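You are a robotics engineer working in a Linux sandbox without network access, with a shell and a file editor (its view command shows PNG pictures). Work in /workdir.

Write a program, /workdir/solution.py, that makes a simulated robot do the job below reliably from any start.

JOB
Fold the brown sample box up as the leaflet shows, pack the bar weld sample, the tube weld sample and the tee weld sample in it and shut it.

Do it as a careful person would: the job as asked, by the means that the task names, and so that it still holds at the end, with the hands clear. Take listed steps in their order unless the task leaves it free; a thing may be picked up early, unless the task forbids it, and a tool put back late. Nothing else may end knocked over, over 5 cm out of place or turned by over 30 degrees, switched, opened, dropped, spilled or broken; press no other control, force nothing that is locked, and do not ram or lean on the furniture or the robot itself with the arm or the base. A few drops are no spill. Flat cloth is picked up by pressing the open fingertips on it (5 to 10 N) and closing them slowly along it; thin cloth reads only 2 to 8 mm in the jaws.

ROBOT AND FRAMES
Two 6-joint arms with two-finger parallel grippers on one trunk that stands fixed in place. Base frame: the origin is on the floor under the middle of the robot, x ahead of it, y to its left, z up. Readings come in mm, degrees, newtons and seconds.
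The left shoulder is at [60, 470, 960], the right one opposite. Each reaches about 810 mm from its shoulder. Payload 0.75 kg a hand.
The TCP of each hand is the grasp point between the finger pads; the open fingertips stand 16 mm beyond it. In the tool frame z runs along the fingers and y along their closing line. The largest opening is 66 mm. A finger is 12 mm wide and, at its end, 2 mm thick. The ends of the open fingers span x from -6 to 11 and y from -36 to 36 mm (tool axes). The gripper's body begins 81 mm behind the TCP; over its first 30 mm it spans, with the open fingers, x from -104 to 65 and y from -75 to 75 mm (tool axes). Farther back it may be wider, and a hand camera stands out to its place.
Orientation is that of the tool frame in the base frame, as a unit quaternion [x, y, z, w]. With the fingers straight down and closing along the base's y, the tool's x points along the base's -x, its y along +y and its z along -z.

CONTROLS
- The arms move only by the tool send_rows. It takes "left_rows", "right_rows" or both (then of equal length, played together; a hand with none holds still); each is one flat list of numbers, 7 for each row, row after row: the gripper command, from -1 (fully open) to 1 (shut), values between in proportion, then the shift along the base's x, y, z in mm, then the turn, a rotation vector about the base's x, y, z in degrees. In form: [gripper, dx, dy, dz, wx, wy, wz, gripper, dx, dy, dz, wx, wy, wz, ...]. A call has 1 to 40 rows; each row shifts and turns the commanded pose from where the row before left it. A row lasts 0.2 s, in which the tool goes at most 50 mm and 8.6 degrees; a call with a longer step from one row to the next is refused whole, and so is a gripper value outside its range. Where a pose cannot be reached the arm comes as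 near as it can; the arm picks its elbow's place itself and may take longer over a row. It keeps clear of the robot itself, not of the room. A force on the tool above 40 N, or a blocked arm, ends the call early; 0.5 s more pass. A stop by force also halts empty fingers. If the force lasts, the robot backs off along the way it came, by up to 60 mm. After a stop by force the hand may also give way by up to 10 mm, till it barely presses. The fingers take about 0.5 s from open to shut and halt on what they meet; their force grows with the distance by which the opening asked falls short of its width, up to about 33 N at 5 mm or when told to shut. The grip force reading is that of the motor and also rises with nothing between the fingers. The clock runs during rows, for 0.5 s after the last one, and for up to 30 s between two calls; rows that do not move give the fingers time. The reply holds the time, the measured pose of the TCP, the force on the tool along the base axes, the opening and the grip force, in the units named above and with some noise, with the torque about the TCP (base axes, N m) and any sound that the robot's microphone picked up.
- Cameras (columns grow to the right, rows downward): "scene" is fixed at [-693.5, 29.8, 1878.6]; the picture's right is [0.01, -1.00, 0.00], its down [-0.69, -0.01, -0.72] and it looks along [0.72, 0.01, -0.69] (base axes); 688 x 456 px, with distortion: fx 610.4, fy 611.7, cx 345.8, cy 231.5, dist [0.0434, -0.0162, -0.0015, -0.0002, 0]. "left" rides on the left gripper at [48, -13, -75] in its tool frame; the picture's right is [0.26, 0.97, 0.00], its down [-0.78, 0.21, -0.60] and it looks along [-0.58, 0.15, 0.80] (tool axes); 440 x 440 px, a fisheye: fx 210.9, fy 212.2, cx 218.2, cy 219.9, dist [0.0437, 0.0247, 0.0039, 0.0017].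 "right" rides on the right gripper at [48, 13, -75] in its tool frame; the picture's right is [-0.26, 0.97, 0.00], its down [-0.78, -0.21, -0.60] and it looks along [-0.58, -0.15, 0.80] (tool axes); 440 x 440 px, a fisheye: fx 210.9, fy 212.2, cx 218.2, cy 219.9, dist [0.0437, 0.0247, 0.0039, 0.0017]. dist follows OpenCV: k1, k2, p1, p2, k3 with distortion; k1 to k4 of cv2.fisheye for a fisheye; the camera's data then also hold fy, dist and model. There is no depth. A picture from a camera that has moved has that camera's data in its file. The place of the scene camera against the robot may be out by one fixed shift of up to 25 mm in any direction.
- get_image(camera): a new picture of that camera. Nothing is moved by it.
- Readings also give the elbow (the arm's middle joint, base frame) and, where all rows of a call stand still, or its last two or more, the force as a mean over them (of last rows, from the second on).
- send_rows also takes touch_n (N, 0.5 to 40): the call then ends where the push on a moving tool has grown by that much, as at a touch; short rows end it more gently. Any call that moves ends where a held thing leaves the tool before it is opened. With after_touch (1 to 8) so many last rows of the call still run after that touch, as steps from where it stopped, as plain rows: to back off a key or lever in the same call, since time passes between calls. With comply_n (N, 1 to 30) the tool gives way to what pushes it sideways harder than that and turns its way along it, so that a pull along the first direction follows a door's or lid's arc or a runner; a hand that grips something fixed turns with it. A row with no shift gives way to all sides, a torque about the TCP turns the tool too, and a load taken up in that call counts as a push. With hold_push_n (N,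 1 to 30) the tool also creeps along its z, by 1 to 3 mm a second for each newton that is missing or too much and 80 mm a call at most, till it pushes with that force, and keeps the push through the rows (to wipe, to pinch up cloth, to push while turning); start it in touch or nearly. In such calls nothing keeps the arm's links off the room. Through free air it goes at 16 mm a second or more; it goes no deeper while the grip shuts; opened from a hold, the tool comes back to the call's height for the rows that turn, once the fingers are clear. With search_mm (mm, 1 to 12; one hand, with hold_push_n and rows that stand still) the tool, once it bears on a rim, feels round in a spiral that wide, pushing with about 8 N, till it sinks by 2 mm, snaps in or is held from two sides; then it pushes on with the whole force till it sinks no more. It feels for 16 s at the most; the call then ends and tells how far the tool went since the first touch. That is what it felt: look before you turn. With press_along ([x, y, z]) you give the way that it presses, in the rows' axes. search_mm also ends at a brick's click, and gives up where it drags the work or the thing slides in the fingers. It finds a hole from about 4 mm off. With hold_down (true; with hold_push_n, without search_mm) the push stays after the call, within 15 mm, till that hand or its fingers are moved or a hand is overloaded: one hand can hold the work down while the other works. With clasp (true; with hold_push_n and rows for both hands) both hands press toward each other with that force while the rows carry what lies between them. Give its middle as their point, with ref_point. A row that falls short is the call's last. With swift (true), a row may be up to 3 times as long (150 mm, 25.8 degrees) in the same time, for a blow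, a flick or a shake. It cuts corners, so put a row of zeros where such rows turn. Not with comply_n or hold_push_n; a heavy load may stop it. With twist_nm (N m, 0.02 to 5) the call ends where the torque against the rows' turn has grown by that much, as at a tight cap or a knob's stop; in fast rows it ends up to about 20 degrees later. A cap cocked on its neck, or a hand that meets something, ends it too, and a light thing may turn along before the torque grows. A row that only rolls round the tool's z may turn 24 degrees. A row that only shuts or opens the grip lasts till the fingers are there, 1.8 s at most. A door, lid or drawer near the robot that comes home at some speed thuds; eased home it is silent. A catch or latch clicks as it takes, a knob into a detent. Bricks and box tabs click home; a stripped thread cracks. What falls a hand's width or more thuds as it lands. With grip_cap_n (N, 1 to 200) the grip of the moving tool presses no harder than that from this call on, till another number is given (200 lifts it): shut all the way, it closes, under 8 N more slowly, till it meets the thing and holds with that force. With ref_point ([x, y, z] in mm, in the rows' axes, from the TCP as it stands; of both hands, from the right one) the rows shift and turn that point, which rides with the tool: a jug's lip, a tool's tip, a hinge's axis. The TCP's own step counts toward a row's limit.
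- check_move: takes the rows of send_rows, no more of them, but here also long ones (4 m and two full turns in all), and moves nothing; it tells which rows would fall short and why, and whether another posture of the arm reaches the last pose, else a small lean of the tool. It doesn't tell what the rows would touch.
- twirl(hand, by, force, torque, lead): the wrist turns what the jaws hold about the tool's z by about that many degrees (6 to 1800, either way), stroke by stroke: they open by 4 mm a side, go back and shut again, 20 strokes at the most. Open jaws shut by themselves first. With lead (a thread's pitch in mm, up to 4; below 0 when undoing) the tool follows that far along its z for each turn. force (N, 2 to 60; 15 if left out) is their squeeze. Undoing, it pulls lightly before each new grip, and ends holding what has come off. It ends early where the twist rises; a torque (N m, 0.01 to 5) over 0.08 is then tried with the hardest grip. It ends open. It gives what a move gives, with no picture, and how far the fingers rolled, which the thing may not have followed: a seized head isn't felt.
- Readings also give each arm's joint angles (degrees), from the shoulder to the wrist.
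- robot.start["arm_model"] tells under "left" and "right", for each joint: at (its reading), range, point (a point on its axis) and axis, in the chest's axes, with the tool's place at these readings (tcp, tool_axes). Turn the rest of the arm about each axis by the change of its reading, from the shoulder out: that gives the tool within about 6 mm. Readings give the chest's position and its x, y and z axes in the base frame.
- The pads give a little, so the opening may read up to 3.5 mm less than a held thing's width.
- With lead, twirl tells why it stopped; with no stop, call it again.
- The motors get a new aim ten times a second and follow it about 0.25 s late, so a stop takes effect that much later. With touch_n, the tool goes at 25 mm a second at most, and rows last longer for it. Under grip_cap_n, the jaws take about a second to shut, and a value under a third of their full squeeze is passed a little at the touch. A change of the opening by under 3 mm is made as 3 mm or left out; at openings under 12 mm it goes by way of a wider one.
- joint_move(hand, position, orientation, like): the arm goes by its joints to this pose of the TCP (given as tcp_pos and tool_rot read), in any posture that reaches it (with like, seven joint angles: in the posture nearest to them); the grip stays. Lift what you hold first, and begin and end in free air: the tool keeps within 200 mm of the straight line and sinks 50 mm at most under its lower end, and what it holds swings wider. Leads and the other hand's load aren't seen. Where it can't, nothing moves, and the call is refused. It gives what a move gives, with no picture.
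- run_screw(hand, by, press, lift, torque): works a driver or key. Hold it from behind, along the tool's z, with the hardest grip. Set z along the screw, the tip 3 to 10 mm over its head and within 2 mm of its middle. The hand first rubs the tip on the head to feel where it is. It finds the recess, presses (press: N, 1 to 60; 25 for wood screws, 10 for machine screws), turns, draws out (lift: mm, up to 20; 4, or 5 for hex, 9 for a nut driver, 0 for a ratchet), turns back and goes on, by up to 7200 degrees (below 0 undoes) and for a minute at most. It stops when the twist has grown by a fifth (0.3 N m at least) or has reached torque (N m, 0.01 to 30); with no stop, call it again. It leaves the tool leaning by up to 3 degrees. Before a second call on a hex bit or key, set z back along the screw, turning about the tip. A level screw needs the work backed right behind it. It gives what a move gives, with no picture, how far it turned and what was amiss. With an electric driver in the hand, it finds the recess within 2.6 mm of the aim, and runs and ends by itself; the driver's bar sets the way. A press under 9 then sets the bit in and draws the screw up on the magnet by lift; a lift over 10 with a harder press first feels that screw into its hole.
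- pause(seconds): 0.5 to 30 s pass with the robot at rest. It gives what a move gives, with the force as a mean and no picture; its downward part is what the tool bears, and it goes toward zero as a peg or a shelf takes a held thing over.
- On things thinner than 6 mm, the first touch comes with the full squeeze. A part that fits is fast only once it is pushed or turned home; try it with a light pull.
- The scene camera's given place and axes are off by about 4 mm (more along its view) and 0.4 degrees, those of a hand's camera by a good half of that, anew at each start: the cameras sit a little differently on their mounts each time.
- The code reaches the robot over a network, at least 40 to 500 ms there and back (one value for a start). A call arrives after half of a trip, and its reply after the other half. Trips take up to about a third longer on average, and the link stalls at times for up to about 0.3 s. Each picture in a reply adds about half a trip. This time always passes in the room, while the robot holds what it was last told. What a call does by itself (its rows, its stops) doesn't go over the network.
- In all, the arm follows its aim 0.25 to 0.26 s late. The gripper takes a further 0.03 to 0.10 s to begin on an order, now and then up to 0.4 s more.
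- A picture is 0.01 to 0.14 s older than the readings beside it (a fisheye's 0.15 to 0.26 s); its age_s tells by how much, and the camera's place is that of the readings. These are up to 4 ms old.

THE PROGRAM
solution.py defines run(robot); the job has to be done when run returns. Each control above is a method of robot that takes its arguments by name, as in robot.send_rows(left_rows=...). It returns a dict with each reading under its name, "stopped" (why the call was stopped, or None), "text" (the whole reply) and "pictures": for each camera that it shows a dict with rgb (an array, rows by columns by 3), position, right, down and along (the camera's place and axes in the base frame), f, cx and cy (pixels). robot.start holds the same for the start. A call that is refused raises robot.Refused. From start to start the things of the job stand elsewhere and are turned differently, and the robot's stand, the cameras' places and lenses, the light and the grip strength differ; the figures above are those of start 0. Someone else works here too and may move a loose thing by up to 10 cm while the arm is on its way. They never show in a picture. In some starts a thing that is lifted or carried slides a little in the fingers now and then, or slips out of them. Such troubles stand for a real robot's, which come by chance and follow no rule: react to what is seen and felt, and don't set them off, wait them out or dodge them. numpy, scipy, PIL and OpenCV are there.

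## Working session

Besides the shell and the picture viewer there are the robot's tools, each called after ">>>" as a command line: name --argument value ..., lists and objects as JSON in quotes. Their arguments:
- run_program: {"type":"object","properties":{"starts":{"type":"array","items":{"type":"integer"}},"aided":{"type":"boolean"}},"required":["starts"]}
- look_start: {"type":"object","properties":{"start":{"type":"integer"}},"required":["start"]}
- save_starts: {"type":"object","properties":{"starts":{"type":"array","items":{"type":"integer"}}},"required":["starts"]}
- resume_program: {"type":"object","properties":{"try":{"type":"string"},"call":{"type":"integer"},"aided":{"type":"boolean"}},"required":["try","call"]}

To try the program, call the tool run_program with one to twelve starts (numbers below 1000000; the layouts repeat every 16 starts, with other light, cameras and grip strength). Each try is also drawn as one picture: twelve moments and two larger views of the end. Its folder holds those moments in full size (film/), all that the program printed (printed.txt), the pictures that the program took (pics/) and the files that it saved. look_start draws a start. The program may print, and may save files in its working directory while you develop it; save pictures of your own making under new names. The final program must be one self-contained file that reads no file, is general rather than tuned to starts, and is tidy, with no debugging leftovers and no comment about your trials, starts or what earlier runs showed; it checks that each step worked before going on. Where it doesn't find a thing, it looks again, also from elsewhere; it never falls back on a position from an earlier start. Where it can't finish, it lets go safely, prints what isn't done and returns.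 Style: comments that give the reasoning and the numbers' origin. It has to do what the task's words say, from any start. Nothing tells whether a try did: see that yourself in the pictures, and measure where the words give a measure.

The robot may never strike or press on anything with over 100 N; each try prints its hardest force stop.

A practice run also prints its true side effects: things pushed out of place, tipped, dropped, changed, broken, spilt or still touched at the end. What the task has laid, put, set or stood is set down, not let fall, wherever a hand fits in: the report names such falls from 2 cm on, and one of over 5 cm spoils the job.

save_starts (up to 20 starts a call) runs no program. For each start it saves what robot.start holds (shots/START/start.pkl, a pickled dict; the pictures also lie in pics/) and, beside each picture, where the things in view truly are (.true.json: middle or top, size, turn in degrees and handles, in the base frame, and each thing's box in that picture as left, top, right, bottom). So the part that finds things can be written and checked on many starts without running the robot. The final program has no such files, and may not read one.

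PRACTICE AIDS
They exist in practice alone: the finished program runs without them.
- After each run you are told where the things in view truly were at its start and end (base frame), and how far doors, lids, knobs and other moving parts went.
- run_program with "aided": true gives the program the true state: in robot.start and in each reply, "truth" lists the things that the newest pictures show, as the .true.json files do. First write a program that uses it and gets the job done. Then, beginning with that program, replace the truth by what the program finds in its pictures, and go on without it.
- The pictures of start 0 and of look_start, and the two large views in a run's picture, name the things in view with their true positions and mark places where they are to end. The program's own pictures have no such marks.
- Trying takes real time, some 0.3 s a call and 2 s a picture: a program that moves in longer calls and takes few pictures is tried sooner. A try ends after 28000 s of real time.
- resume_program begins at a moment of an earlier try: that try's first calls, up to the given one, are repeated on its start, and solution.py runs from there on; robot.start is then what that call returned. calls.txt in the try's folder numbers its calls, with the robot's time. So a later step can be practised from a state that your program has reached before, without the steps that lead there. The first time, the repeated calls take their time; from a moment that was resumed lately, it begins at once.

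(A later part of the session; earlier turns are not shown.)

View /workdir/v/a.png

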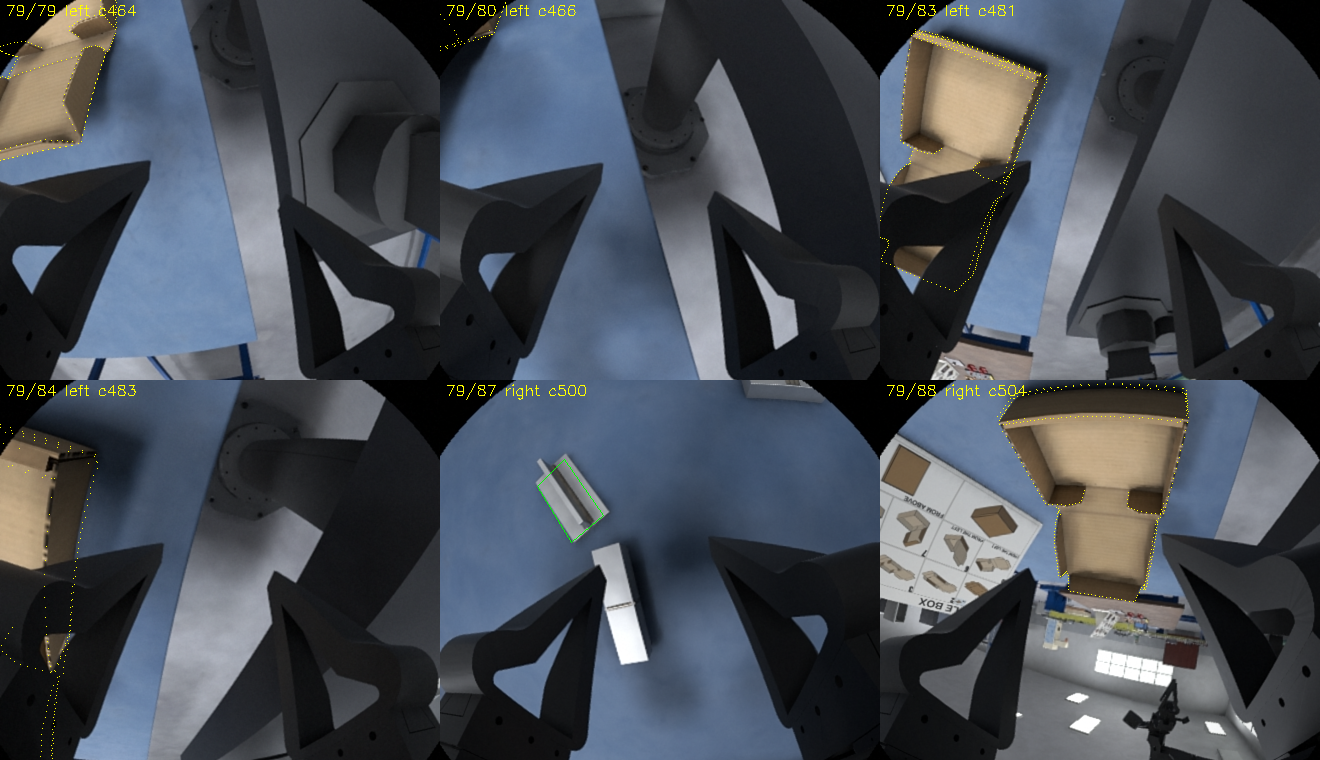

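```bash
cd /workdir; sed -n '/^Sample/,$p' src/5_bench.py | sed -n '1,45p;/def set_samples/,$p'
```

```text
Sample = namedtuple("Sample", "centre heading length width")


def bench_grid(cell, height, margin=0, low=MAP_LOW, high=MAP_HIGH):
    x, y = (np.arange(a - margin, b + margin, cell) for a, b in zip(low, high))
    return np.stack(np.broadcast_arrays(x[:, None], y, height), -1).astype(np.float32)


def signed_distance(mask):
    """Distance in mm from a set of map cells, negative inside it."""
    if mask.all() or not mask.any():
        return np.full(mask.shape, -999 if mask.all() else 999, np.float32)
    outside, inside = (cv2.distanceTransform(m.astype(np.uint8), cv2.DIST_L2, 5) for m in (~mask, mask))
    return (outside - inside) * MAP_CELL


def opened(mask, size):
    kernel = cv2.getStructuringElement(cv2.MORPH_ELLIPSE, (size, size))
    return cv2.morphologyEx(mask.astype(np.uint8), cv2.MORPH_OPEN, kernel) > 0


def convex_hull(mask):
    hull = np.zeros(mask.shape, np.uint8)
    if mask.any():
        cv2.fillConvexPoly(hull, cv2.convexHull(cv2.findNonZero(mask.astype(np.uint8))), 1)
    return hull > 0


def prism_distance(beside, above):
    return np.hypot(np.maximum(beside, 0), np.maximum(above, 0)) + np.minimum(np.maximum(beside, above), 0)


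def grey_blobs(view, grid, allowed):
    """The samples that stand on a patch of a level plane: what is neither card nor bench."""
    cell = grid[1, 0, 0] - grid[0, 0, 0]
    # Card and bench blend to grey in a thin line; the hands and their shadows are dark.
    plain = opened((view.kind == 0) & (view.grey > 0.35 * view.bench_grey), 3).astype(np.float32)
    # Only over its footprint does a sample block the sight both low down and higher up.
    layers = np.stack([grid + 2 * Z, grid + 14 * Z]).astype(np.float32)
    spots = view.project(layers)
    clear = view.shows(layers).all(0) & (view.eye[2] - grid[..., 2] > cos(51) * norm(view.eye - grid))
    solid = (pick_up(plain, spots[0]) > 0.5) & (pick_up(plain, spots[1]) > 0.5) & clear
    closed = cv2.morphologyEx((solid & allowed).astype(np.uint8), cv2.MORPH_CLOSE, np.ones((4, 4)))
    labels, count = ndimage.label(opened(closed, 5))
    cut_off, grey = set(labels[ndimage.maximum_filter(~clear, 5)]), pick_up(view.grey, spots[1])
    def set_samples(self, samples):
        self.samples = samples
        mask = np.zeros(self.inside.shape, np.uint8)
        for sample in samples:
            corners = cv2.boxPoints(((0, 0), (sample.length, sample.width), sample.heading))
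            cells = (corners + sample.centre - MAP_LOW)[:, ::-1] / MAP_CELL
            cv2.fillConvexPoly(mask, np.round(cells).astype(np.int32), 1)
        self.loose = signed_distance(mask > 0)

    def spot_samples(self, view):
        """Update the samples by what a view shows of its part of the bench; return those seen whole."""
        height = self.tracker.height()
        middle = view.eye + view.tool[:, 2] * (height - view.eye[2]) / view.tool[2, 2]
        grid = bench_grid(2.5, height, 0, np.maximum(middle[:2] - 400, MAP_LOW), np.minimum(middle[:2] + 400, MAP_HIGH))
        allowed = (self.support(grid) > 5) & (self.standing[self.cells(grid)] > 10) & (grid[..., 0] > PLATFORM_EDGE)
        seen = [blob for blob in grey_blobs(view, grid, allowed)
                if blob.length > 50 and self.standing[self.cells(blob.centre)] > 25 and not self.in_tray(blob.centre)]
        kept = [sample for sample in self.samples if self.bare_spots(sample, view) < 2
                and all(norm(blob.centre - sample.centre) > 35 for blob in seen)]
        self.set_samples(kept + seen)
        return seen

    def bare_spots(self, sample, view):
        """At how many of three spots along a sample a view shows the bare bench."""
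        spine = sample.centre + np.outer((-18, 0, 18), (cos(sample.heading), sin(sample.heading)))
        points = np.c_[spine, np.full(3, self.tracker.height() + 8)][None]
        return (view.shows(points) & (pick_up(view.kind, view.project(points)) < -0.5)).sum()

    def forget(self, point):
        self.set_samples([sample for sample in self.samples if norm(sample.centre - point) > 20])

    def sample_near(self, point, within):
        near = [sample for sample in self.samples if norm(sample.centre - point) < within]
        if not near:
            raise Setback("the sample is not where it was seen")
        return min(near, key=lambda sample: norm(sample.centre - point))

    @contextmanager
    def without(self, samples):
        """The bench as it would be without some samples."""
        everything = self.samples
        self.set_samples([sample for sample in everything if all(sample is not other for other in samples)])
        try:
            yield
        finally:
            self.set_samples(everything)

    def sample_balls(self):
        """Centres and radii of balls that enclose the samples, four to each."""
        centres = [np.r_[s.centre + t * (s.length - s.width) * vec(cos(s.heading), sin(s.heading)), 0]
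                   for s in self.samples for t in np.linspace(-0.5, 0.5, 4)]
        return (np.reshape(centres, (-1, 3)) + (self.tracker.height() + CARD) * Z,
                np.repeat([0.6 * s.width for s in self.samples], 4))

    def in_tray(self, point):
        x, y, yaw = self.tracker.place()
        return (abs((point - (x, y)) @ turn(Z, yaw)[:2, :2]) < PANEL["floor"].outline[0] + 5).all()

    def room(self, centres, radii):
        return self.rooms(centres, radii).min(0)

    def rooms(self, centres, radii):
        """Least clearance of each set of balls from the stand, the robot and the samples.

        Each is less a margin for what its map may be out by.
        """
        cells, up = self.cells(centres), centres[..., 2] - self.tracker.height()
        footing = self.cells(centres[..., :2] - np.minimum(up, STAND_HEIGHT)[..., None] * self.setback)
        stand = prism_distance(self.standing[footing], up - STAND_HEIGHT) - 20
        samples = prism_distance(self.loose[cells], up - SAMPLE_HEIGHT) - 6
        # Card that lies flat passes under the platform, which is 35 mm above the bench.
        platform = prism_distance(centres[..., 0] - PLATFORM_EDGE, centres[..., 2] - PLATFORM_TOP) - 15
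        bases = np.hypot(centres[..., 0] - SHOULDER["left"][0], abs(centres[..., 1]) - SHOULDER["left"][1])
        robot = np.minimum(platform, np.minimum(centres[..., 0] - TRUNK_EDGE, bases - BASE_RADIUS))
        robot = np.where(up + radii < 25, norm(centres[..., :2]) - COLUMN_RADIUS, robot)
        return (np.array([stand, robot, samples]) - radii).min(-1)


# Balls that enclose a hand, from the fingertips: three to a finger (these move
# with the opening), the rail's ends, motor, camera, camera mount and wrist.
HAND_BALLS = np.array([(0, 3, -10), (0, -3, -10), (0, 8, -41), (0, -8, -41), (0, 10, -71), (0, -10, -71),
                       (0, 48, -111), (0, -48, -111), (0, 0, -141), (38, 0, -106), (-74, 0, -136), (0, 0, -216)], float)
HAND_RADII = vec(9, 9, 18, 18, 27, 27, 27, 27, 45, 27, 36, 45)
FINGER_SIGN = vec(1, -1, 1, -1, 1, -1, 0, 0, 0, 0, 0, 0)


def hand_balls(tip, tool, gap):
    balls = HAND_BALLS + np.outer(FINGER_SIGN, Y) * gap / 2
    return tip[..., None, :] + balls @ np.swapaxes(tool, -1, -2)


def cloud_room(centres, radii, cloud):
    """Least clearance of each set of balls from a cloud of points."""
    return (norm(centres[..., None, :] - cloud).min(-1) - radii).min(-1)
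```

```bash
cd /workdir; ls; wc -l src/*; grep -n "def inspect" -A75 src/7_steps.py
```

```text
__pycache__
all.sh
an1.py
an2.py
an3.py
an4.py
build.sh
cfg.txt
dev.py
dv.py
e1.py
ed.py
exp.py
fake.py
fk.py
hc.py
hue.py
jm.py
kin.py
lib.py
maps
maps.py
mo.py
o
old
ops.py
out.txt
pics
plan_view.py
pv.py
pw.py
runs
s
sb.py
sheet.py
shots
sol.py
solution.py
src
st.py
start0
stub.py
sv.py
sv2.py
tv.py
tv2.py
tv3.py
v
   159 src/1_geometry.py
   202 src/2_arm.py
   147 src/3_box.py
   347 src/4_vision.py
   223 src/5_bench.py
   182 src/6_planner.py
   889 src/7_steps.py
   354 src/8_job.py
  2503 total
140:def inspect(job, arm, pose):
141-    """The sample at a pose, seen afresh and more from above than the hand will come."""
142-    job.make_room(arm.side)
143-    tilt = np.cross(pose.tool[:, 2], -Z) * 60
144-    # From 170 mm back the camera takes the sample in past the fingertips.
145-    for distance, share in ((170, 0.4), (230, 0.7)):
146-        job.travel(arm, backed(Pose(pose.tip, turn_by(share * tilt) @ pose.tool), distance), rest=2)
147-        if any(norm(sample.centre - pose.tip[:2]) < 25 for sample in job.bench.spot_samples(job.picture(arm))):
148-            break
149-    return job.bench.sample_near(pose.tip[:2], 25)
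150-
151-
152-def overhang(tool):
153-    """How far the lowest corner of the spread fingertips lies below their middle."""
154-    return abs(tool[..., 2, :2]) @ (6, SPREAD / 2)
155-
156-
157-def grasps(job, sample):
158-    """(cost, side, pitch, pose) of the grasps in reach, best first.
159-
160-    The hand leans to reach farther: along the sample (pitch), a little across
161-    it, or askew; the closing jaws turn the sample into line.
162-    """
163-    trials = np.array(list(itertools.product(
164-        (0, 180), (0, -12, 12, -24, 24, -36, 36), (0, -10, 10), (0, -15, 15, -30, 30, -42, 42))))
165-    half, skew, roll, pitch = trials.T
166-    tools = turn(Z, sample.heading + half + skew) @ turn(X, roll) @ turn(Y, pitch) @ tool_axes(-Z, Y)
167-    heights = np.maximum(TIP_HEIGHT, 2 + overhang(tools))
168-    tips = np.c_[np.tile(sample.centre, (len(tools), 1)), job.tracker.height() + heights]
169-    balls = hand_balls(tips, tools, SPREAD)
170-    with job.bench.without([sample]):
171-        room = job.bench.room(balls, HAND_RADII)
172-    crowded = -np.minimum(room, 5) - cloud_room(balls, HAND_RADII, job.tracker.shape().cloud()).clip(0, 10)
173-    found = []
174-    for side in SIDES:
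175-        margin = path_margin(inverse(side, tips[:, None] + np.outer((0, LIFT), Z), tools[:, None]))
176-        cost = abs(trials) @ (0, 0.35, 0.5, 0.1) - np.minimum(margin, 20) + crowded
177-        found += [(cost[k], side, pitch[k], Pose(tips[k], tools[k], SPREAD))
178-                  for k in np.flatnonzero((margin > job.caution) & (room > -15))]
179-    return sorted(found, key=lambda grasp: grasp[0])
180-
181-
182-def check_load(arm):
183-    if arm.opening() < 1.5:  # the thinnest part, the tee's web, reads over 3
184-        raise Setback("the sample is not in the jaws")
185-
186-
187-def take_up(job, arm, pose):
188-    """Grip the sample at a pose and lift it; return the pose at which it was held on the bench."""
189-    sample = job.bench.sample_near(pose.tip[:2], 20)
190-    job.travel(arm, backed(pose, 50), rest=2)
191-    if job.bench.bare_spots(sample, job.picture(arm)):
192-        raise Setback("the sample is not where it was seen")
193-    arm.play(backed(pose, 25))
194-    arm.trim()
195-    arm.play(pose, pace=12, rest=1)
196-    if arm.error()[2] > 7:
197-        raise Setback("a finger has landed on the sample")
198-    # Far from the box, on which the arms are calibrated, the bench's height has to be felt.
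199-    touch = pose._replace(tip=np.r_[pose.tip[:2], job.tracker.height() + overhang(pose.tool)], push=-10 * Z)
200-    arm.play(touch, least=2, rest=1)
201-    bench_height = job.tracker.height() + np.clip(arm.error()[2], -5, 8)
202-    held = Pose(np.r_[pose.tip[:2], bench_height + TIP_HEIGHT], pose.tool, 0)
203-    arm.play(lifted(pose, (bench_height - job.tracker.height() + 1) * Z), least=2)
204-    arm.play(held, least=4)
205-    job.bench.forget(sample.centre)
206-    check_load(arm)
207-    arm.play(lifted(held, LIFT * Z))
208-    check_load(arm)
209-    return held
210-
211-
212-def set_down(arm, pose):
213-    arm.play(lifted(pose, 14 * Z), pace=15)
214-    arm.trim()
215-    check_load(arm)
```

```bash
cd /workdir; cat src/5_bench.py; grep -n "def spot_samples" -B3 -A90 src/4_vision.py
```

```text
# --------------------------------------------------------------- the bench

MAP_LOW, MAP_HIGH, MAP_CELL = vec(60, -720), vec(960, 900), 5
PLATFORM_EDGE, PLATFORM_TOP = 190, 833  # the robot's own, as check_move reports them
TRUNK_EDGE, BASE_RADIUS = 100, 130      # keep the hands off the trunk and the arms' bases
COLUMN_RADIUS = 160                     # keeps card off the column under the platform
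STAND_HEIGHT, STAND_SLOPE = 270, 0.3    # of the leaflet on its stand; its face leans back by 20 degrees
SAMPLE_HEIGHT = 22                      # the tallest sample lies 20 high

# A sample lying flat: its middle, the heading of its long axis, and its size.
Sample = namedtuple("Sample", "centre heading length width")


def bench_grid(cell, height, margin=0, low=MAP_LOW, high=MAP_HIGH):
    x, y = (np.arange(a - margin, b + margin, cell) for a, b in zip(low, high))
    return np.stack(np.broadcast_arrays(x[:, None], y, height), -1).astype(np.float32)


def signed_distance(mask):
    """Distance in mm from a set of map cells, negative inside it."""
    if mask.all() or not mask.any():
        return np.full(mask.shape, -999 if mask.all() else 999, np.float32)
    outside, inside = (cv2.distanceTransform(m.astype(np.uint8), cv2.DIST_L2, 5) for m in (~mask, mask))
    return (outside - inside) * MAP_CELL


def opened(mask, size):
    kernel = cv2.getStructuringElement(cv2.MORPH_ELLIPSE, (size, size))
    return cv2.morphologyEx(mask.astype(np.uint8), cv2.MORPH_OPEN, kernel) > 0


def convex_hull(mask):
    hull = np.zeros(mask.shape, np.uint8)
    if mask.any():
        cv2.fillConvexPoly(hull, cv2.convexHull(cv2.findNonZero(mask.astype(np.uint8))), 1)
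    return hull > 0


def prism_distance(beside, above):
    return np.hypot(np.maximum(beside, 0), np.maximum(above, 0)) + np.minimum(np.maximum(beside, above), 0)


def grey_blobs(view, grid, allowed):
    """The samples that stand on a patch of a level plane: what is neither card nor bench."""
    cell = grid[1, 0, 0] - grid[0, 0, 0]
    # Card and bench blend to grey in a thin line; the hands and their shadows are dark.
    plain = opened((view.kind == 0) & (view.grey > 0.35 * view.bench_grey), 3).astype(np.float32)
    # Only over its footprint does a sample block the sight both low down and higher up.
    layers = np.stack([grid + 2 * Z, grid + 14 * Z]).astype(np.float32)
    spots = view.project(layers)
    clear = view.shows(layers).all(0) & (view.eye[2] - grid[..., 2] > cos(51) * norm(view.eye - grid))
    solid = (pick_up(plain, spots[0]) > 0.5) & (pick_up(plain, spots[1]) > 0.5) & clear
    closed = cv2.morphologyEx((solid & allowed).astype(np.uint8), cv2.MORPH_CLOSE, np.ones((4, 4)))
    labels, count = ndimage.label(opened(closed, 5))
    cut_off, grey = set(labels[ndimage.maximum_filter(~clear, 5)]), pick_up(view.grey, spots[1])
    blobs = []
    for label in set(range(1, count + 1)) - cut_off:
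        mine = labels == label
        # A sliver of the floor beyond the bench's edge has more grey along half its rim.
        rim = ndimage.maximum_filter(mine, 7) & ~mine
        if np.percentile(grey[mine], 70) > 0.8 * view.bench_grey and (solid & ~allowed)[rim].mean() < 0.4:
            points = grid[mine][:, :2].astype(float)
            spread, axes = np.linalg.eigh(np.cov(points.T))
            width, length = np.sqrt(12 * spread)  # as of an evenly filled rectangle
            if 700 < mine.sum() * cell ** 2 < 7000 and length < 150 and width > 17:
                blobs.append(Sample(points.mean(0), atan2(axes[1, 1], axes[0, 1]), length, width))
    return blobs


class Bench:
    """Maps of the bench top: its extent, what stands on it, and the loose samples."""

    def __init__(self, tracker, views):
        self.tracker = tracker
        grid = bench_grid(MAP_CELL, tracker.height())
        seen, blue, bright = np.zeros((3, *grid.shape[:2]))
        for view in map(tracker.corrected, views):
            spots, clear = view.project(grid), view.shows(grid)
            kind = pick_up(view.kind, spots)
            seen += clear
            blue += clear & (kind < -0.5)
            bright += clear & (kind > -0.5) & (pick_up(view.grey, spots) > view.bench_grey)
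        crossings = tracker.shape().crossings(vec(0, 0, 1e6), grid.reshape(-1, 3))
        blank = np.isfinite(crossings.min(1)).reshape(blue.shape)
        covered = ndimage.maximum_filter(blank, 5) & (grid[..., 0] > PLATFORM_EDGE)
        free = opened(blue > 0, 3) | covered

        def bench_hull(mask):
            labels = ndimage.label(opened(mask, 15))[0]
            return convex_hull(labels == np.bincount(labels[blank & (labels > 0)], minlength=1).argmax())

        # The bench is convex: it is the hull of the blue that hangs together with the blank.
        # Its blue sides and legs show beyond its edge, but at other places in each view.
        top = bench_hull((blue > 0.75 * seen) | covered)
        # A thing that stands there hides its footing from every view; samples are too small to count.
        labels, count = ndimage.label(opened(bench_hull(free) & ~free & (bright > 0), 3))
        standing = np.zeros_like(top)
        for label in range(1, count + 1):
            if opened(labels == label, 15).any():
                standing |= convex_hull(opened(labels == label, 5))
        self.inside, self.standing = -signed_distance(top), signed_distance(standing)
        self.set_samples([])
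        for view in views:
            self.spot_samples(view)

    @cached_property
    def setback(self):
        """By how much the leaflet's face recedes for each mm of height; it is a tent, 420 mm long."""
        if self.standing.min() < 0:
            hull = cv2.convexHull(cv2.findNonZero((self.standing < 0).astype(np.uint8)))
            hull = cv2.approxPolyDP(hull, 3, True)[:, 0, ::-1] * MAP_CELL + MAP_LOW
            for a, b in zip(hull, np.roll(hull, -1, 0)):
                inward = unit((b - a)[::-1] * (1, -1))
                inward *= np.sign(inward @ (hull.mean(0) - a))
                if 280 < norm(b - a) < 450 and inward @ unit(a + b) > 0.6:  # the face toward the robot
                    return STAND_SLOPE * inward
        return np.zeros(2)

    def cells(self, points):
        index = ((points[..., :2] - MAP_LOW) / MAP_CELL + 0.5).astype(np.int32)
        rows, columns = self.inside.shape
        return index[..., 0].clip(0, rows - 1), index[..., 1].clip(0, columns - 1)

    def support(self, points):
        """How far points are inside the bench's edge."""
        return self.inside[self.cells(points)]

    def set_samples(self, samples):
        self.samples = samples
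        mask = np.zeros(self.inside.shape, np.uint8)
        for sample in samples:
            corners = cv2.boxPoints(((0, 0), (sample.length, sample.width), sample.heading))
            cells = (corners + sample.centre - MAP_LOW)[:, ::-1] / MAP_CELL
            cv2.fillConvexPoly(mask, np.round(cells).astype(np.int32), 1)
        self.loose = signed_distance(mask > 0)

    def spot_samples(self, view):
        """Update the samples by what a view shows of its part of the bench; return those seen whole."""
        height = self.tracker.height()
        middle = view.eye + view.tool[:, 2] * (height - view.eye[2]) / view.tool[2, 2]
        grid = bench_grid(2.5, height, 0, np.maximum(middle[:2] - 400, MAP_LOW), np.minimum(middle[:2] + 400, MAP_HIGH))
        allowed = (self.support(grid) > 5) & (self.standing[self.cells(grid)] > 10) & (grid[..., 0] > PLATFORM_EDGE)
        seen = [blob for blob in grey_blobs(view, grid, allowed)
                if blob.length > 50 and self.standing[self.cells(blob.centre)] > 25 and not self.in_tray(blob.centre)]
        kept = [sample for sample in self.samples if self.bare_spots(sample, view) < 2
                and all(norm(blob.centre - sample.centre) > 35 for blob in seen)]
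        self.set_samples(kept + seen)
        return seen

    def bare_spots(self, sample, view):
        """At how many of three spots along a sample a view shows the bare bench."""
        spine = sample.centre + np.outer((-18, 0, 18), (cos(sample.heading), sin(sample.heading)))
        points = np.c_[spine, np.full(3, self.tracker.height() + 8)][None]
        return (view.shows(points) & (pick_up(view.kind, view.project(points)) < -0.5)).sum()

    def forget(self, point):
        self.set_samples([sample for sample in self.samples if norm(sample.centre - point) > 20])

    def sample_near(self, point, within):
        near = [sample for sample in self.samples if norm(sample.centre - point) < within]
        if not near:
            raise Setback("the sample is not where it was seen")
        return min(near, key=lambda sample: norm(sample.centre - point))

    @contextmanager
    def without(self, samples):
        """The bench as it would be without some samples."""
        everything = self.samples
        self.set_samples([sample for sample in everything if all(sample is not other for other in samples)])
        try:
            yield
        finally:
            self.set_samples(everything)

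    def sample_balls(self):
        """Centres and radii of balls that enclose the samples, four to each."""
        centres = [np.r_[s.centre + t * (s.length - s.width) * vec(cos(s.heading), sin(s.heading)), 0]
                   for s in self.samples for t in np.linspace(-0.5, 0.5, 4)]
        return (np.reshape(centres, (-1, 3)) + (self.tracker.height() + CARD) * Z,
                np.repeat([0.6 * s.width for s in self.samples], 4))

    def in_tray(self, point):
        x, y, yaw = self.tracker.place()
        return (abs((point - (x, y)) @ turn(Z, yaw)[:2, :2]) < PANEL["floor"].outline[0] + 5).all()

    def room(self, centres, radii):
        return self.rooms(centres, radii).min(0)

    def rooms(self, centres, radii):
        """Least clearance of each set of balls from the stand, the robot and the samples.

        Each is less a margin for what its map may be out by.
        """
        cells, up = self.cells(centres), centres[..., 2] - self.tracker.height()
        footing = self.cells(centres[..., :2] - np.minimum(up, STAND_HEIGHT)[..., None] * self.setback)
        stand = prism_distance(self.standing[footing], up - STAND_HEIGHT) - 20
        samples = prism_distance(self.loose[cells], up - SAMPLE_HEIGHT) - 6
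        # Card that lies flat passes under the platform, which is 35 mm above the bench.
        platform = prism_distance(centres[..., 0] - PLATFORM_EDGE, centres[..., 2] - PLATFORM_TOP) - 15
        bases = np.hypot(centres[..., 0] - SHOULDER["left"][0], abs(centres[..., 1]) - SHOULDER["left"][1])
        robot = np.minimum(platform, np.minimum(centres[..., 0] - TRUNK_EDGE, bases - BASE_RADIUS))
        robot = np.where(up + radii < 25, norm(centres[..., :2]) - COLUMN_RADIUS, robot)
        return (np.array([stand, robot, samples]) - radii).min(-1)


# Balls that enclose a hand, from the fingertips: three to a finger (these move
# with the opening), the rail's ends, motor, camera, camera mount and wrist.
HAND_BALLS = np.array([(0, 3, -10), (0, -3, -10), (0, 8, -41), (0, -8, -41), (0, 10, -71), (0, -10, -71),
                       (0, 48, -111), (0, -48, -111), (0, 0, -141), (38, 0, -106), (-74, 0, -136), (0, 0, -216)], float)
HAND_RADII = vec(9, 9, 18, 18, 27, 27, 27, 27, 45, 27, 36, 45)
FINGER_SIGN = vec(1, -1, 1, -1, 1, -1, 0, 0, 0, 0, 0, 0)


def hand_balls(tip, tool, gap):
    balls = HAND_BALLS + np.outer(FINGER_SIGN, Y) * gap / 2
    return tip[..., None, :] + balls @ np.swapaxes(tool, -1, -2)


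def cloud_room(centres, radii, cloud):
    """Least clearance of each set of balls from a cloud of points."""
    return (norm(centres[..., None, :] - cloud).min(-1) - radii).min(-1)
```

```bash
cd /workdir; cat src/8_job.py
```

```text
# ------------------------------------------------------------------ the job

DOWN = tool_axes(-Z, Y)
OTHER = dict(zip(SIDES, SIDES[::-1]))
HIGH = 1060          # fingertips at this height pass over the leaflet's stand
LOOK_DISTANCE = 320  # from here a hand's camera takes in the whole blank


def overhead(side, x, y, lean=0, spin=0):
    """A pose high over the bench, given for the left hand and mirrored for the right."""
    tip = vec(x, y if side == "left" else -y, HIGH)
    out = unit((tip - SHOULDER[side]) * (1, 1, 0))
    return Pose(tip, turn(np.cross(out, Z), lean) @ DOWN @ turn(Z, spin))


# Between them these views, from both hands, cover the bench as far as the arms reach.
SURVEY = ((330, 80, 0), (450, 120, 20), (440, 330, 25), (330, 400, 0))


class Job:
    """Runs the steps in their order, and does the looking and travelling for them."""

    def __init__(self, robot):
        self.link, self.tracker, self.bench = Link(robot), Tracker(), None
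        self.arms = {side: Arm(self.link, side) for side in SIDES}
        self.mounts = {}
        for side, arm in self.arms.items():
            (tcp, tool), (eye, axes) = arm.reading(), camera_pose(robot.start["pictures"][side])
            self.mounts[side] = (eye - tcp) @ tool - TIP, tool.T @ axes
        self.busy = "left"  # the hand that last worked at the box
        self.caution = 0    # mm of margin asked for on top, after a move has fallen short
        self.alarms = 0     # close views that did not fit, since an action last went through
        self.searches = self.clearings = 0
        self.viewpoints = {side: [] for side in SIDES}  # joint angles of the latest looks
        self.packing = Pack(self)
        self.stages = [  # within a stage the order is free
            [Fold(self, f"{side} side") for side in SIDES],
            [TurnEar(self, side, end) for end in ("back", "front") for side in SIDES],
            # The inner wall must stand about upright for the jaws to span it and the front wall.
            # Only in the middle do the fingers pass between the ears.
            [Fold(self, "inner wall", goal=79, peak=145, width=46.5, spots=[0])],
            [RaiseFront(self)], [Latch(self)],
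            # A wing that is 3 degrees short of upright lands on the side's top edge.  The flap is left
            # to spring outward, for its rubbing on the inner wall is what keeps the lid shut.
            [*(Fold(self, f"{side} wing", goal=87.5, peak=149, dwell=14) for side in SIDES),
             Fold(self, "flap", goal=52, peak=114)],
            [BendBack(self)], [self.packing], [Shut(self)]]
        self.steps = list(itertools.chain(*self.stages))  # those still to do

    # Moving

    def hand_room(self, arm, tips, tools, load=0):
        """Clearance of a hand, in each of some poses, from everything known; load is a held thing's radius."""
        balls, radii = np.concatenate([hand_balls(tips, tools, OPEN), tips[:, None]], 1), np.r_[HAND_RADII, load]
        other = self.arms[OTHER[arm.side]].aimed()
        apart = norm(balls[:, :, None] - hand_balls(other.tip, other.tool, other.gap)) - HAND_RADII
        room = (apart.min(2) - radii).min(1) - HAND_GAP
        if self.bench:
            above = (balls[..., 2] - radii).min(1) - self.tracker.height()
            room = np.min([room, above, self.bench.room(balls, radii),
                           cloud_room(balls, radii, self.tracker.shape().cloud())], 0)
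        return room

    def travel(self, arm, pose, rest=0, load=0):
        """Go to a pose by the joints: directly if that is clear, else over the top."""
        arm.regain_command()
        arm.bias, arm.push = np.zeros(6), NO_FORCE

        def raised(end, height):
            tip = np.maximum(end.tip, (-np.inf, -np.inf, self.tracker.height() + height))
            return nearest_joints(arm.side, tip, end.tool)

        def clearance(route):
            marks = [forward(arm.side, a + (b - a) * t) for a, b in zip([arm.aim] + route, route)
                     for t in steps(abs(b - a).max() / 6)]
            tips, tools = (np.array([mark[k] for mark in marks]) for k in (0, 1))
            return min(self.hand_room(arm, tips, tools, load).min(), 20)

        goal = raised(pose, 0)
        routes = [[goal]] + [[raised(arm.aimed(), height), raised(pose, height), goal]
                             for height in (90, 140, 220, HIGH - BENCH_HEIGHT)]
        route = max(enumerate(routes), key=lambda item: clearance(item[1]) - 2 * item[0])[1]
        arm.gap, start = pose.gap, arm.aim
        try:
            arm.send(arm.sweep(route), rest, cap=FULL_GRIP)
        except Setback:
            arm.send(arm.sweep([(arm.aim + start) / 2]))  # back the way it came, out of the tight spot
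            raise

    def park(self, arm):
        pose = overhead(arm.side, 300, 520)
        if norm(arm.aimed().tip - pose.tip) > 10:
            self.travel(arm, pose)

    def make_room(self, *sides):
        self.busy = sides[0]
        if len(sides) == 1:
            self.park(self.arms[OTHER[sides[0]]])

    def withdraw(self):
        """Let go and back off from wherever the hands are, the one on top first."""
        for arm in sorted(self.arms.values(), key=lambda arm: -arm.aimed().tip[2]):
            pose = arm.aimed()
            if pose.tip[2] < self.tracker.height() + 200:
                arm.gap, arm.push = min(OPEN, arm.opening() + 18), NO_FORCE
                route = [nearest_joints(arm.side, backed(pose, 30).tip + up * Z, pose.tool) for up in (5, 80)]
                try:
                    arm.send([arm.order(arm.aim)], rest=2, cap=FULL_GRIP)
                    arm.send(arm.sweep(route))
                except Setback as setback:
                    print(f"While backing off: {setback}.")

    # Looking

    def picture(self, arm):
        picture = self.link.robot.get_image(camera=arm.side)["pictures"][arm.side]
        return self.tracker.corrected(View(arm.side, picture, self.mounts[arm.side], arm.opening()))

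    def adopt_offsets(self):
        for side, arm in self.arms.items():
            arm.offsets = self.tracker.mean[ERRORS[side]][:6].copy()

    def view_of(self, arm, unlike=()):
        """A picture that takes in most of the box from above, unlike those from some joint angles."""
        cloud, wobble, mount = self.tracker.shape().cloud(), self.tracker.wobble(), self.mounts[arm.side]
        doubt = (wobble ** 2).sum(1)
        out = unit((cloud.mean(0) - SHOULDER[arm.side]) * (1, 1, 0))
        tilt, bearing, spin, ahead, drawn = np.array([
            (*slant, spin, ahead, drawn) for spin in range(0, 360, 30) for ahead in (0, 60) for drawn in (0, 0.5)
            for slant in ((0, 0), (15, 0), (30, 0), (25, 70), (25, -70), (45, 0), (45, 35), (45, -35))], float).T
        focus = cloud.mean(0) + np.outer(drawn, doubt @ cloud / doubt.sum() - cloud.mean(0))
        tools = turn(Z, bearing) @ turn(np.cross(out, Z), tilt) @ DOWN @ turn(Z, spin)
        tips = focus - tools @ (LOOK_DISTANCE * Z + mount[0]) + tools[..., 0] * ahead[:, None]
        q = inverse(arm.side, tips, tools)
        # A crease in doubt is measured only where its panel would move across the line of sight.
        seen = in_sight(cloud, tips, tools, mount, OPEN)
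        telling = norm(np.cross(unit(cloud - (tips + tools @ mount[0])[:, None]), wobble))
        merit = 600 * seen.mean(1) + 300 * (seen * telling) @ np.sqrt(doubt) / (doubt.sum() + 20)
        if len(unlike):
            merit += norm((q[:, None] - np.array(unlike)) * (3, 3, 2, 1.5, 2, 0.7)).min(1) - tilt
        else:
            merit -= abs(q - arm.aim).max(1) / 2 + 4 * tilt
        merit += 50 * np.minimum(0, np.minimum(joint_margin(q) - 5, self.hand_room(arm, tips, tools) - 25))
        self.travel(arm, Pose(tips[merit.argmax()], tools[merit.argmax()]), rest=2)
        return self.picture(arm)

    def glance(self, arm, unlike, reaches, anywhere=False):
        """Take a view and update the tracker from it; return it if that has worked."""
        try:
            view = self.view_of(arm, unlike)
        except Setback as setback:
            print(f"On the way to a viewpoint: {setback}.")
            return None
        if not (any(self.tracker.observe(view, reach) for reach in reaches) or anywhere and self.tracker.relocate(view)):
            return None
        self.adopt_offsets()
        self.bench.spot_samples(view)
        return view

    def look(self, afresh=False):
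        """Find the box again and measure its creases; look from elsewhere till that works."""
        self.tracker.may_have_moved()
        arm = self.arms[self.busy]
        tried = self.viewpoints[arm.side] = self.viewpoints[arm.side][-2:] * afresh
        for attempt in range(6):
            if attempt == 3:  # perhaps other creases have changed than were meant to
                self.tracker.outcomes = [{}]
                self.tracker.doubt([name for name, angle in self.tracker.angles().items() if angle > 10])
            view = self.glance(arm, tried, (55, 150), anywhere=attempt > 0)
            tried.append(arm.aim)
            if view:
                return view
            self.park(self.arms[OTHER[arm.side]])
        raise GiveUp("the box is not to be recognised")

    def confirm(self, arm):
        """From close by, put the box's place right; someone may even have moved it."""
        if not self.tracker.confirm(self.picture(arm)):
            self.alarms += 1
            if self.alarms <= 2:  # after two fresh looks at the box, it is the close view that misleads
                raise Setback("the box is not where it was seen")
        self.adopt_offsets()

    def overviews(self, spin=0):
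        for arm in self.arms.values():
            self.make_room(arm.side)
            for spot in SURVEY:
                self.travel(arm, overhead(arm.side, *spot, spin), rest=2)
                yield self.picture(arm)

    def survey(self):
        """Find the blank, calibrate both arms on it, and map the bench."""
        for arm in self.arms.values():
            arm.regain_command()
            pose = arm.aimed()
            arm.send(arm.sweep([nearest_joints(arm.side, np.maximum(pose.tip, (-np.inf, -np.inf, HIGH)), pose.tool)]))
        for _ in range(3):
            views, self.tracker = list(self.overviews()), Tracker()
            if self.tracker.find_blank(views):
                break
        else:
            raise GiveUp("the flat box was not found")
        self.adopt_offsets()
        self.bench = Bench(self.tracker, views)
        for arm in self.arms[self.busy], self.arms[OTHER[self.busy]]:
            self.make_room(arm.side)
            taken = [view.joints for view in views if view.side == arm.side]
            for _ in range(4):
                views.append(self.glance(arm, taken, (30,)) or self.look())
                taken.append(arm.aim)
        self.bench = Bench(self.tracker, views)
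        if len(self.bench.samples) < self.unpacked():
            self.search(self.unpacked())
        self.choose_first_side()

    def unpacked(self):
        return Pack.COUNT - len(self.packing.packed)

    def search(self, count):
        """Look the bench over till so many samples are known, the fingers each time hiding another part."""
        self.searches += 1
        for view in self.overviews(spin=(0, 60, -60)[self.searches % 3]):
            self.bench.spot_samples(view)
            if len(self.bench.samples) >= count:
                break

    def samples_in_tray(self):
        """The x, in the box frame, of each sample that shows in the tray."""
        self.make_room(self.busy)
        view, (x, y, yaw) = self.look(), self.tracker.place()
        grid = bench_grid(2, self.tracker.height() + CARD, 130, vec(x, y), vec(x, y))
        inside = (abs((grid - (x, y, 0)) @ turn(Z, yaw))[..., :2] < (FLOOR_X, FLOOR_Y)).all(-1)
        return [(blob.centre - (x, y)) @ (cos(yaw), sin(yaw)) for blob in grey_blobs(view, grid, inside)]

    # Running the steps

    def margins(self, need):
        return ease(need, self.bench, self.tracker.place()[None])[:, 0] if need else np.zeros(0)

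    def plan_move(self, need):
        """The grip and path of the first move toward a place that suits a need, and that place."""
        planner = Planner(self.bench, *box_grips(self.tracker.angles()))
        later = [other for step in self.steps if not step.done() for other in step.needs()]
        goal = planner.target([need] + later, self.caution + 3)
        if goal is None:
            raise OutOfReach()
        return *planner.first_leg(goal), planner.places[goal]

    def clear_the_way(self, need):
        """Put aside the sample that most keeps the box from a place that suits a need."""
        if not self.bench.samples or self.clearings >= 10:
            raise OutOfReach()

        def prospect(absent):
            with self.bench.without(absent):
                planner = Planner(self.bench, *box_grips(self.tracker.angles()))
                within = planner.hops < 99
                margin = ease(need, self.bench, planner.places[within]).max(0) - self.caution
                return margin.max() >= 3, (margin.clip(max=15) - planner.distance(planner.home)[within] / 25).max()

        (enough, _), sample = max(((prospect([sample]), sample) for sample in self.bench.samples), key=lambda p: p[0])
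        with self.bench.without([sample] if enough else self.bench.samples):
            places = np.array([self.tracker.place()])
            if self.margins(need).max() < self.caution:
                _, path, goal = self.plan_move(need)
                places = np.r_[places, path, [goal]]
            option = need[ease(need, self.bench, places[-1:]).argmax()]
        height = self.tracker.height()
        swept = [placed(Shape(self.tracker.angles()).fine_cloud()[::4], places, height).reshape(-1, 3)]
        swept += [placed(way.balls - np.outer(way.radii, Z), places[-1:], height)[0] for way in option
                  if isinstance(way, Way)]
        self.clearings += 1
        set_aside(self, sample, np.concatenate(swept))

    def hands_for(self, need, park=True):
        # Options are listed by preference; an equally safe earlier one wins.
        option = need[np.minimum(self.margins(need), self.caution + 15).argmax()]
        if park:
            self.make_room(*(way.side for way in option))
        return [Hand(self, way) for way in option]

    def arrange(self, need, park=True):
        """Slide the box, if need be, to where an option can be done; return that option's hands."""
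        if not need:
            raise OutOfReach()
        for _ in range(8):
            if self.margins(need).max() >= self.caution:
                return self.hands_for(need, park)
            # A sample that has been lost sight of might be swept off the bench.
            if len(self.bench.samples) < self.unpacked() and self.searches < 6:
                self.search(self.unpacked())
            try:
                grip, path, _ = self.plan_move(need)
            except OutOfReach:
                self.clear_the_way(need)
                continue
            self.make_room(grip.side)
            (carry if box_grips(self.tracker.angles())[1] else drag)(Hand(self, grip), path)
            self.look()
        raise Setback("the box does not go where it is moved")

    def attempt(self, step):
        """One try at a step, ending with a look at how it went."""
        if step.tries == step.patience:
            raise GiveUp(f"it did not work in {step.tries} tries")
        step.tries += 1
        try:
            step.act()
            self.alarms = 0
            step.check()
        except OutOfReach:
            # Let the others of its stage go first, and make do with a little less margin.
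            stage = next(stage for stage in self.stages if step in stage)
            left = sum(other in stage for other in self.steps)
            step.tries, self.caution = step.tries - 1, self.caution - 6 / left
            if self.caution < -16:
                raise GiveUp("the box cannot be brought within reach") from None
            self.steps.insert(left - 1, self.steps.pop(0))
        except Setback as setback:
            print(f"To {step.title}: {setback}; looking again.")
            self.caution = max(self.caution, 0) + 12 * ("short" in str(setback))
            self.withdraw()
            self.tracker.doubt(step.creases)
            self.look(afresh=True)

    def choose_first_side(self):
        """The flat blank can be slid but not turned, so begin with a side that is easy as it lies."""
        planner = Planner(self.bench, *box_grips(self.tracker.angles()))
        places = planner.places[planner.hops < 99]
        self.steps[:2] = sorted(self.steps[:2], key=lambda side: -min(20, ease(side.bending, self.bench, places).max()))

    def run(self):
        try:
            self.survey()
            while self.steps:
                if self.steps[0].done():
                    self.steps.pop(0).close()
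                    self.caution = 0
                else:
                    self.attempt(self.steps[0])
            print("The box is folded, packed and shut.")
        except (Setback, GiveUp) as trouble:
            print(f"Stopped: {trouble}. Not done: {'; '.join(step.title for step in self.steps)}.")
            self.withdraw()
        for arm in self.arms.values():
            try:
                self.park(arm)
            except Setback as setback:
                print(f"The {arm.side} hand is not parked: {setback}.")


def run(robot):
    Job(robot).run()
```

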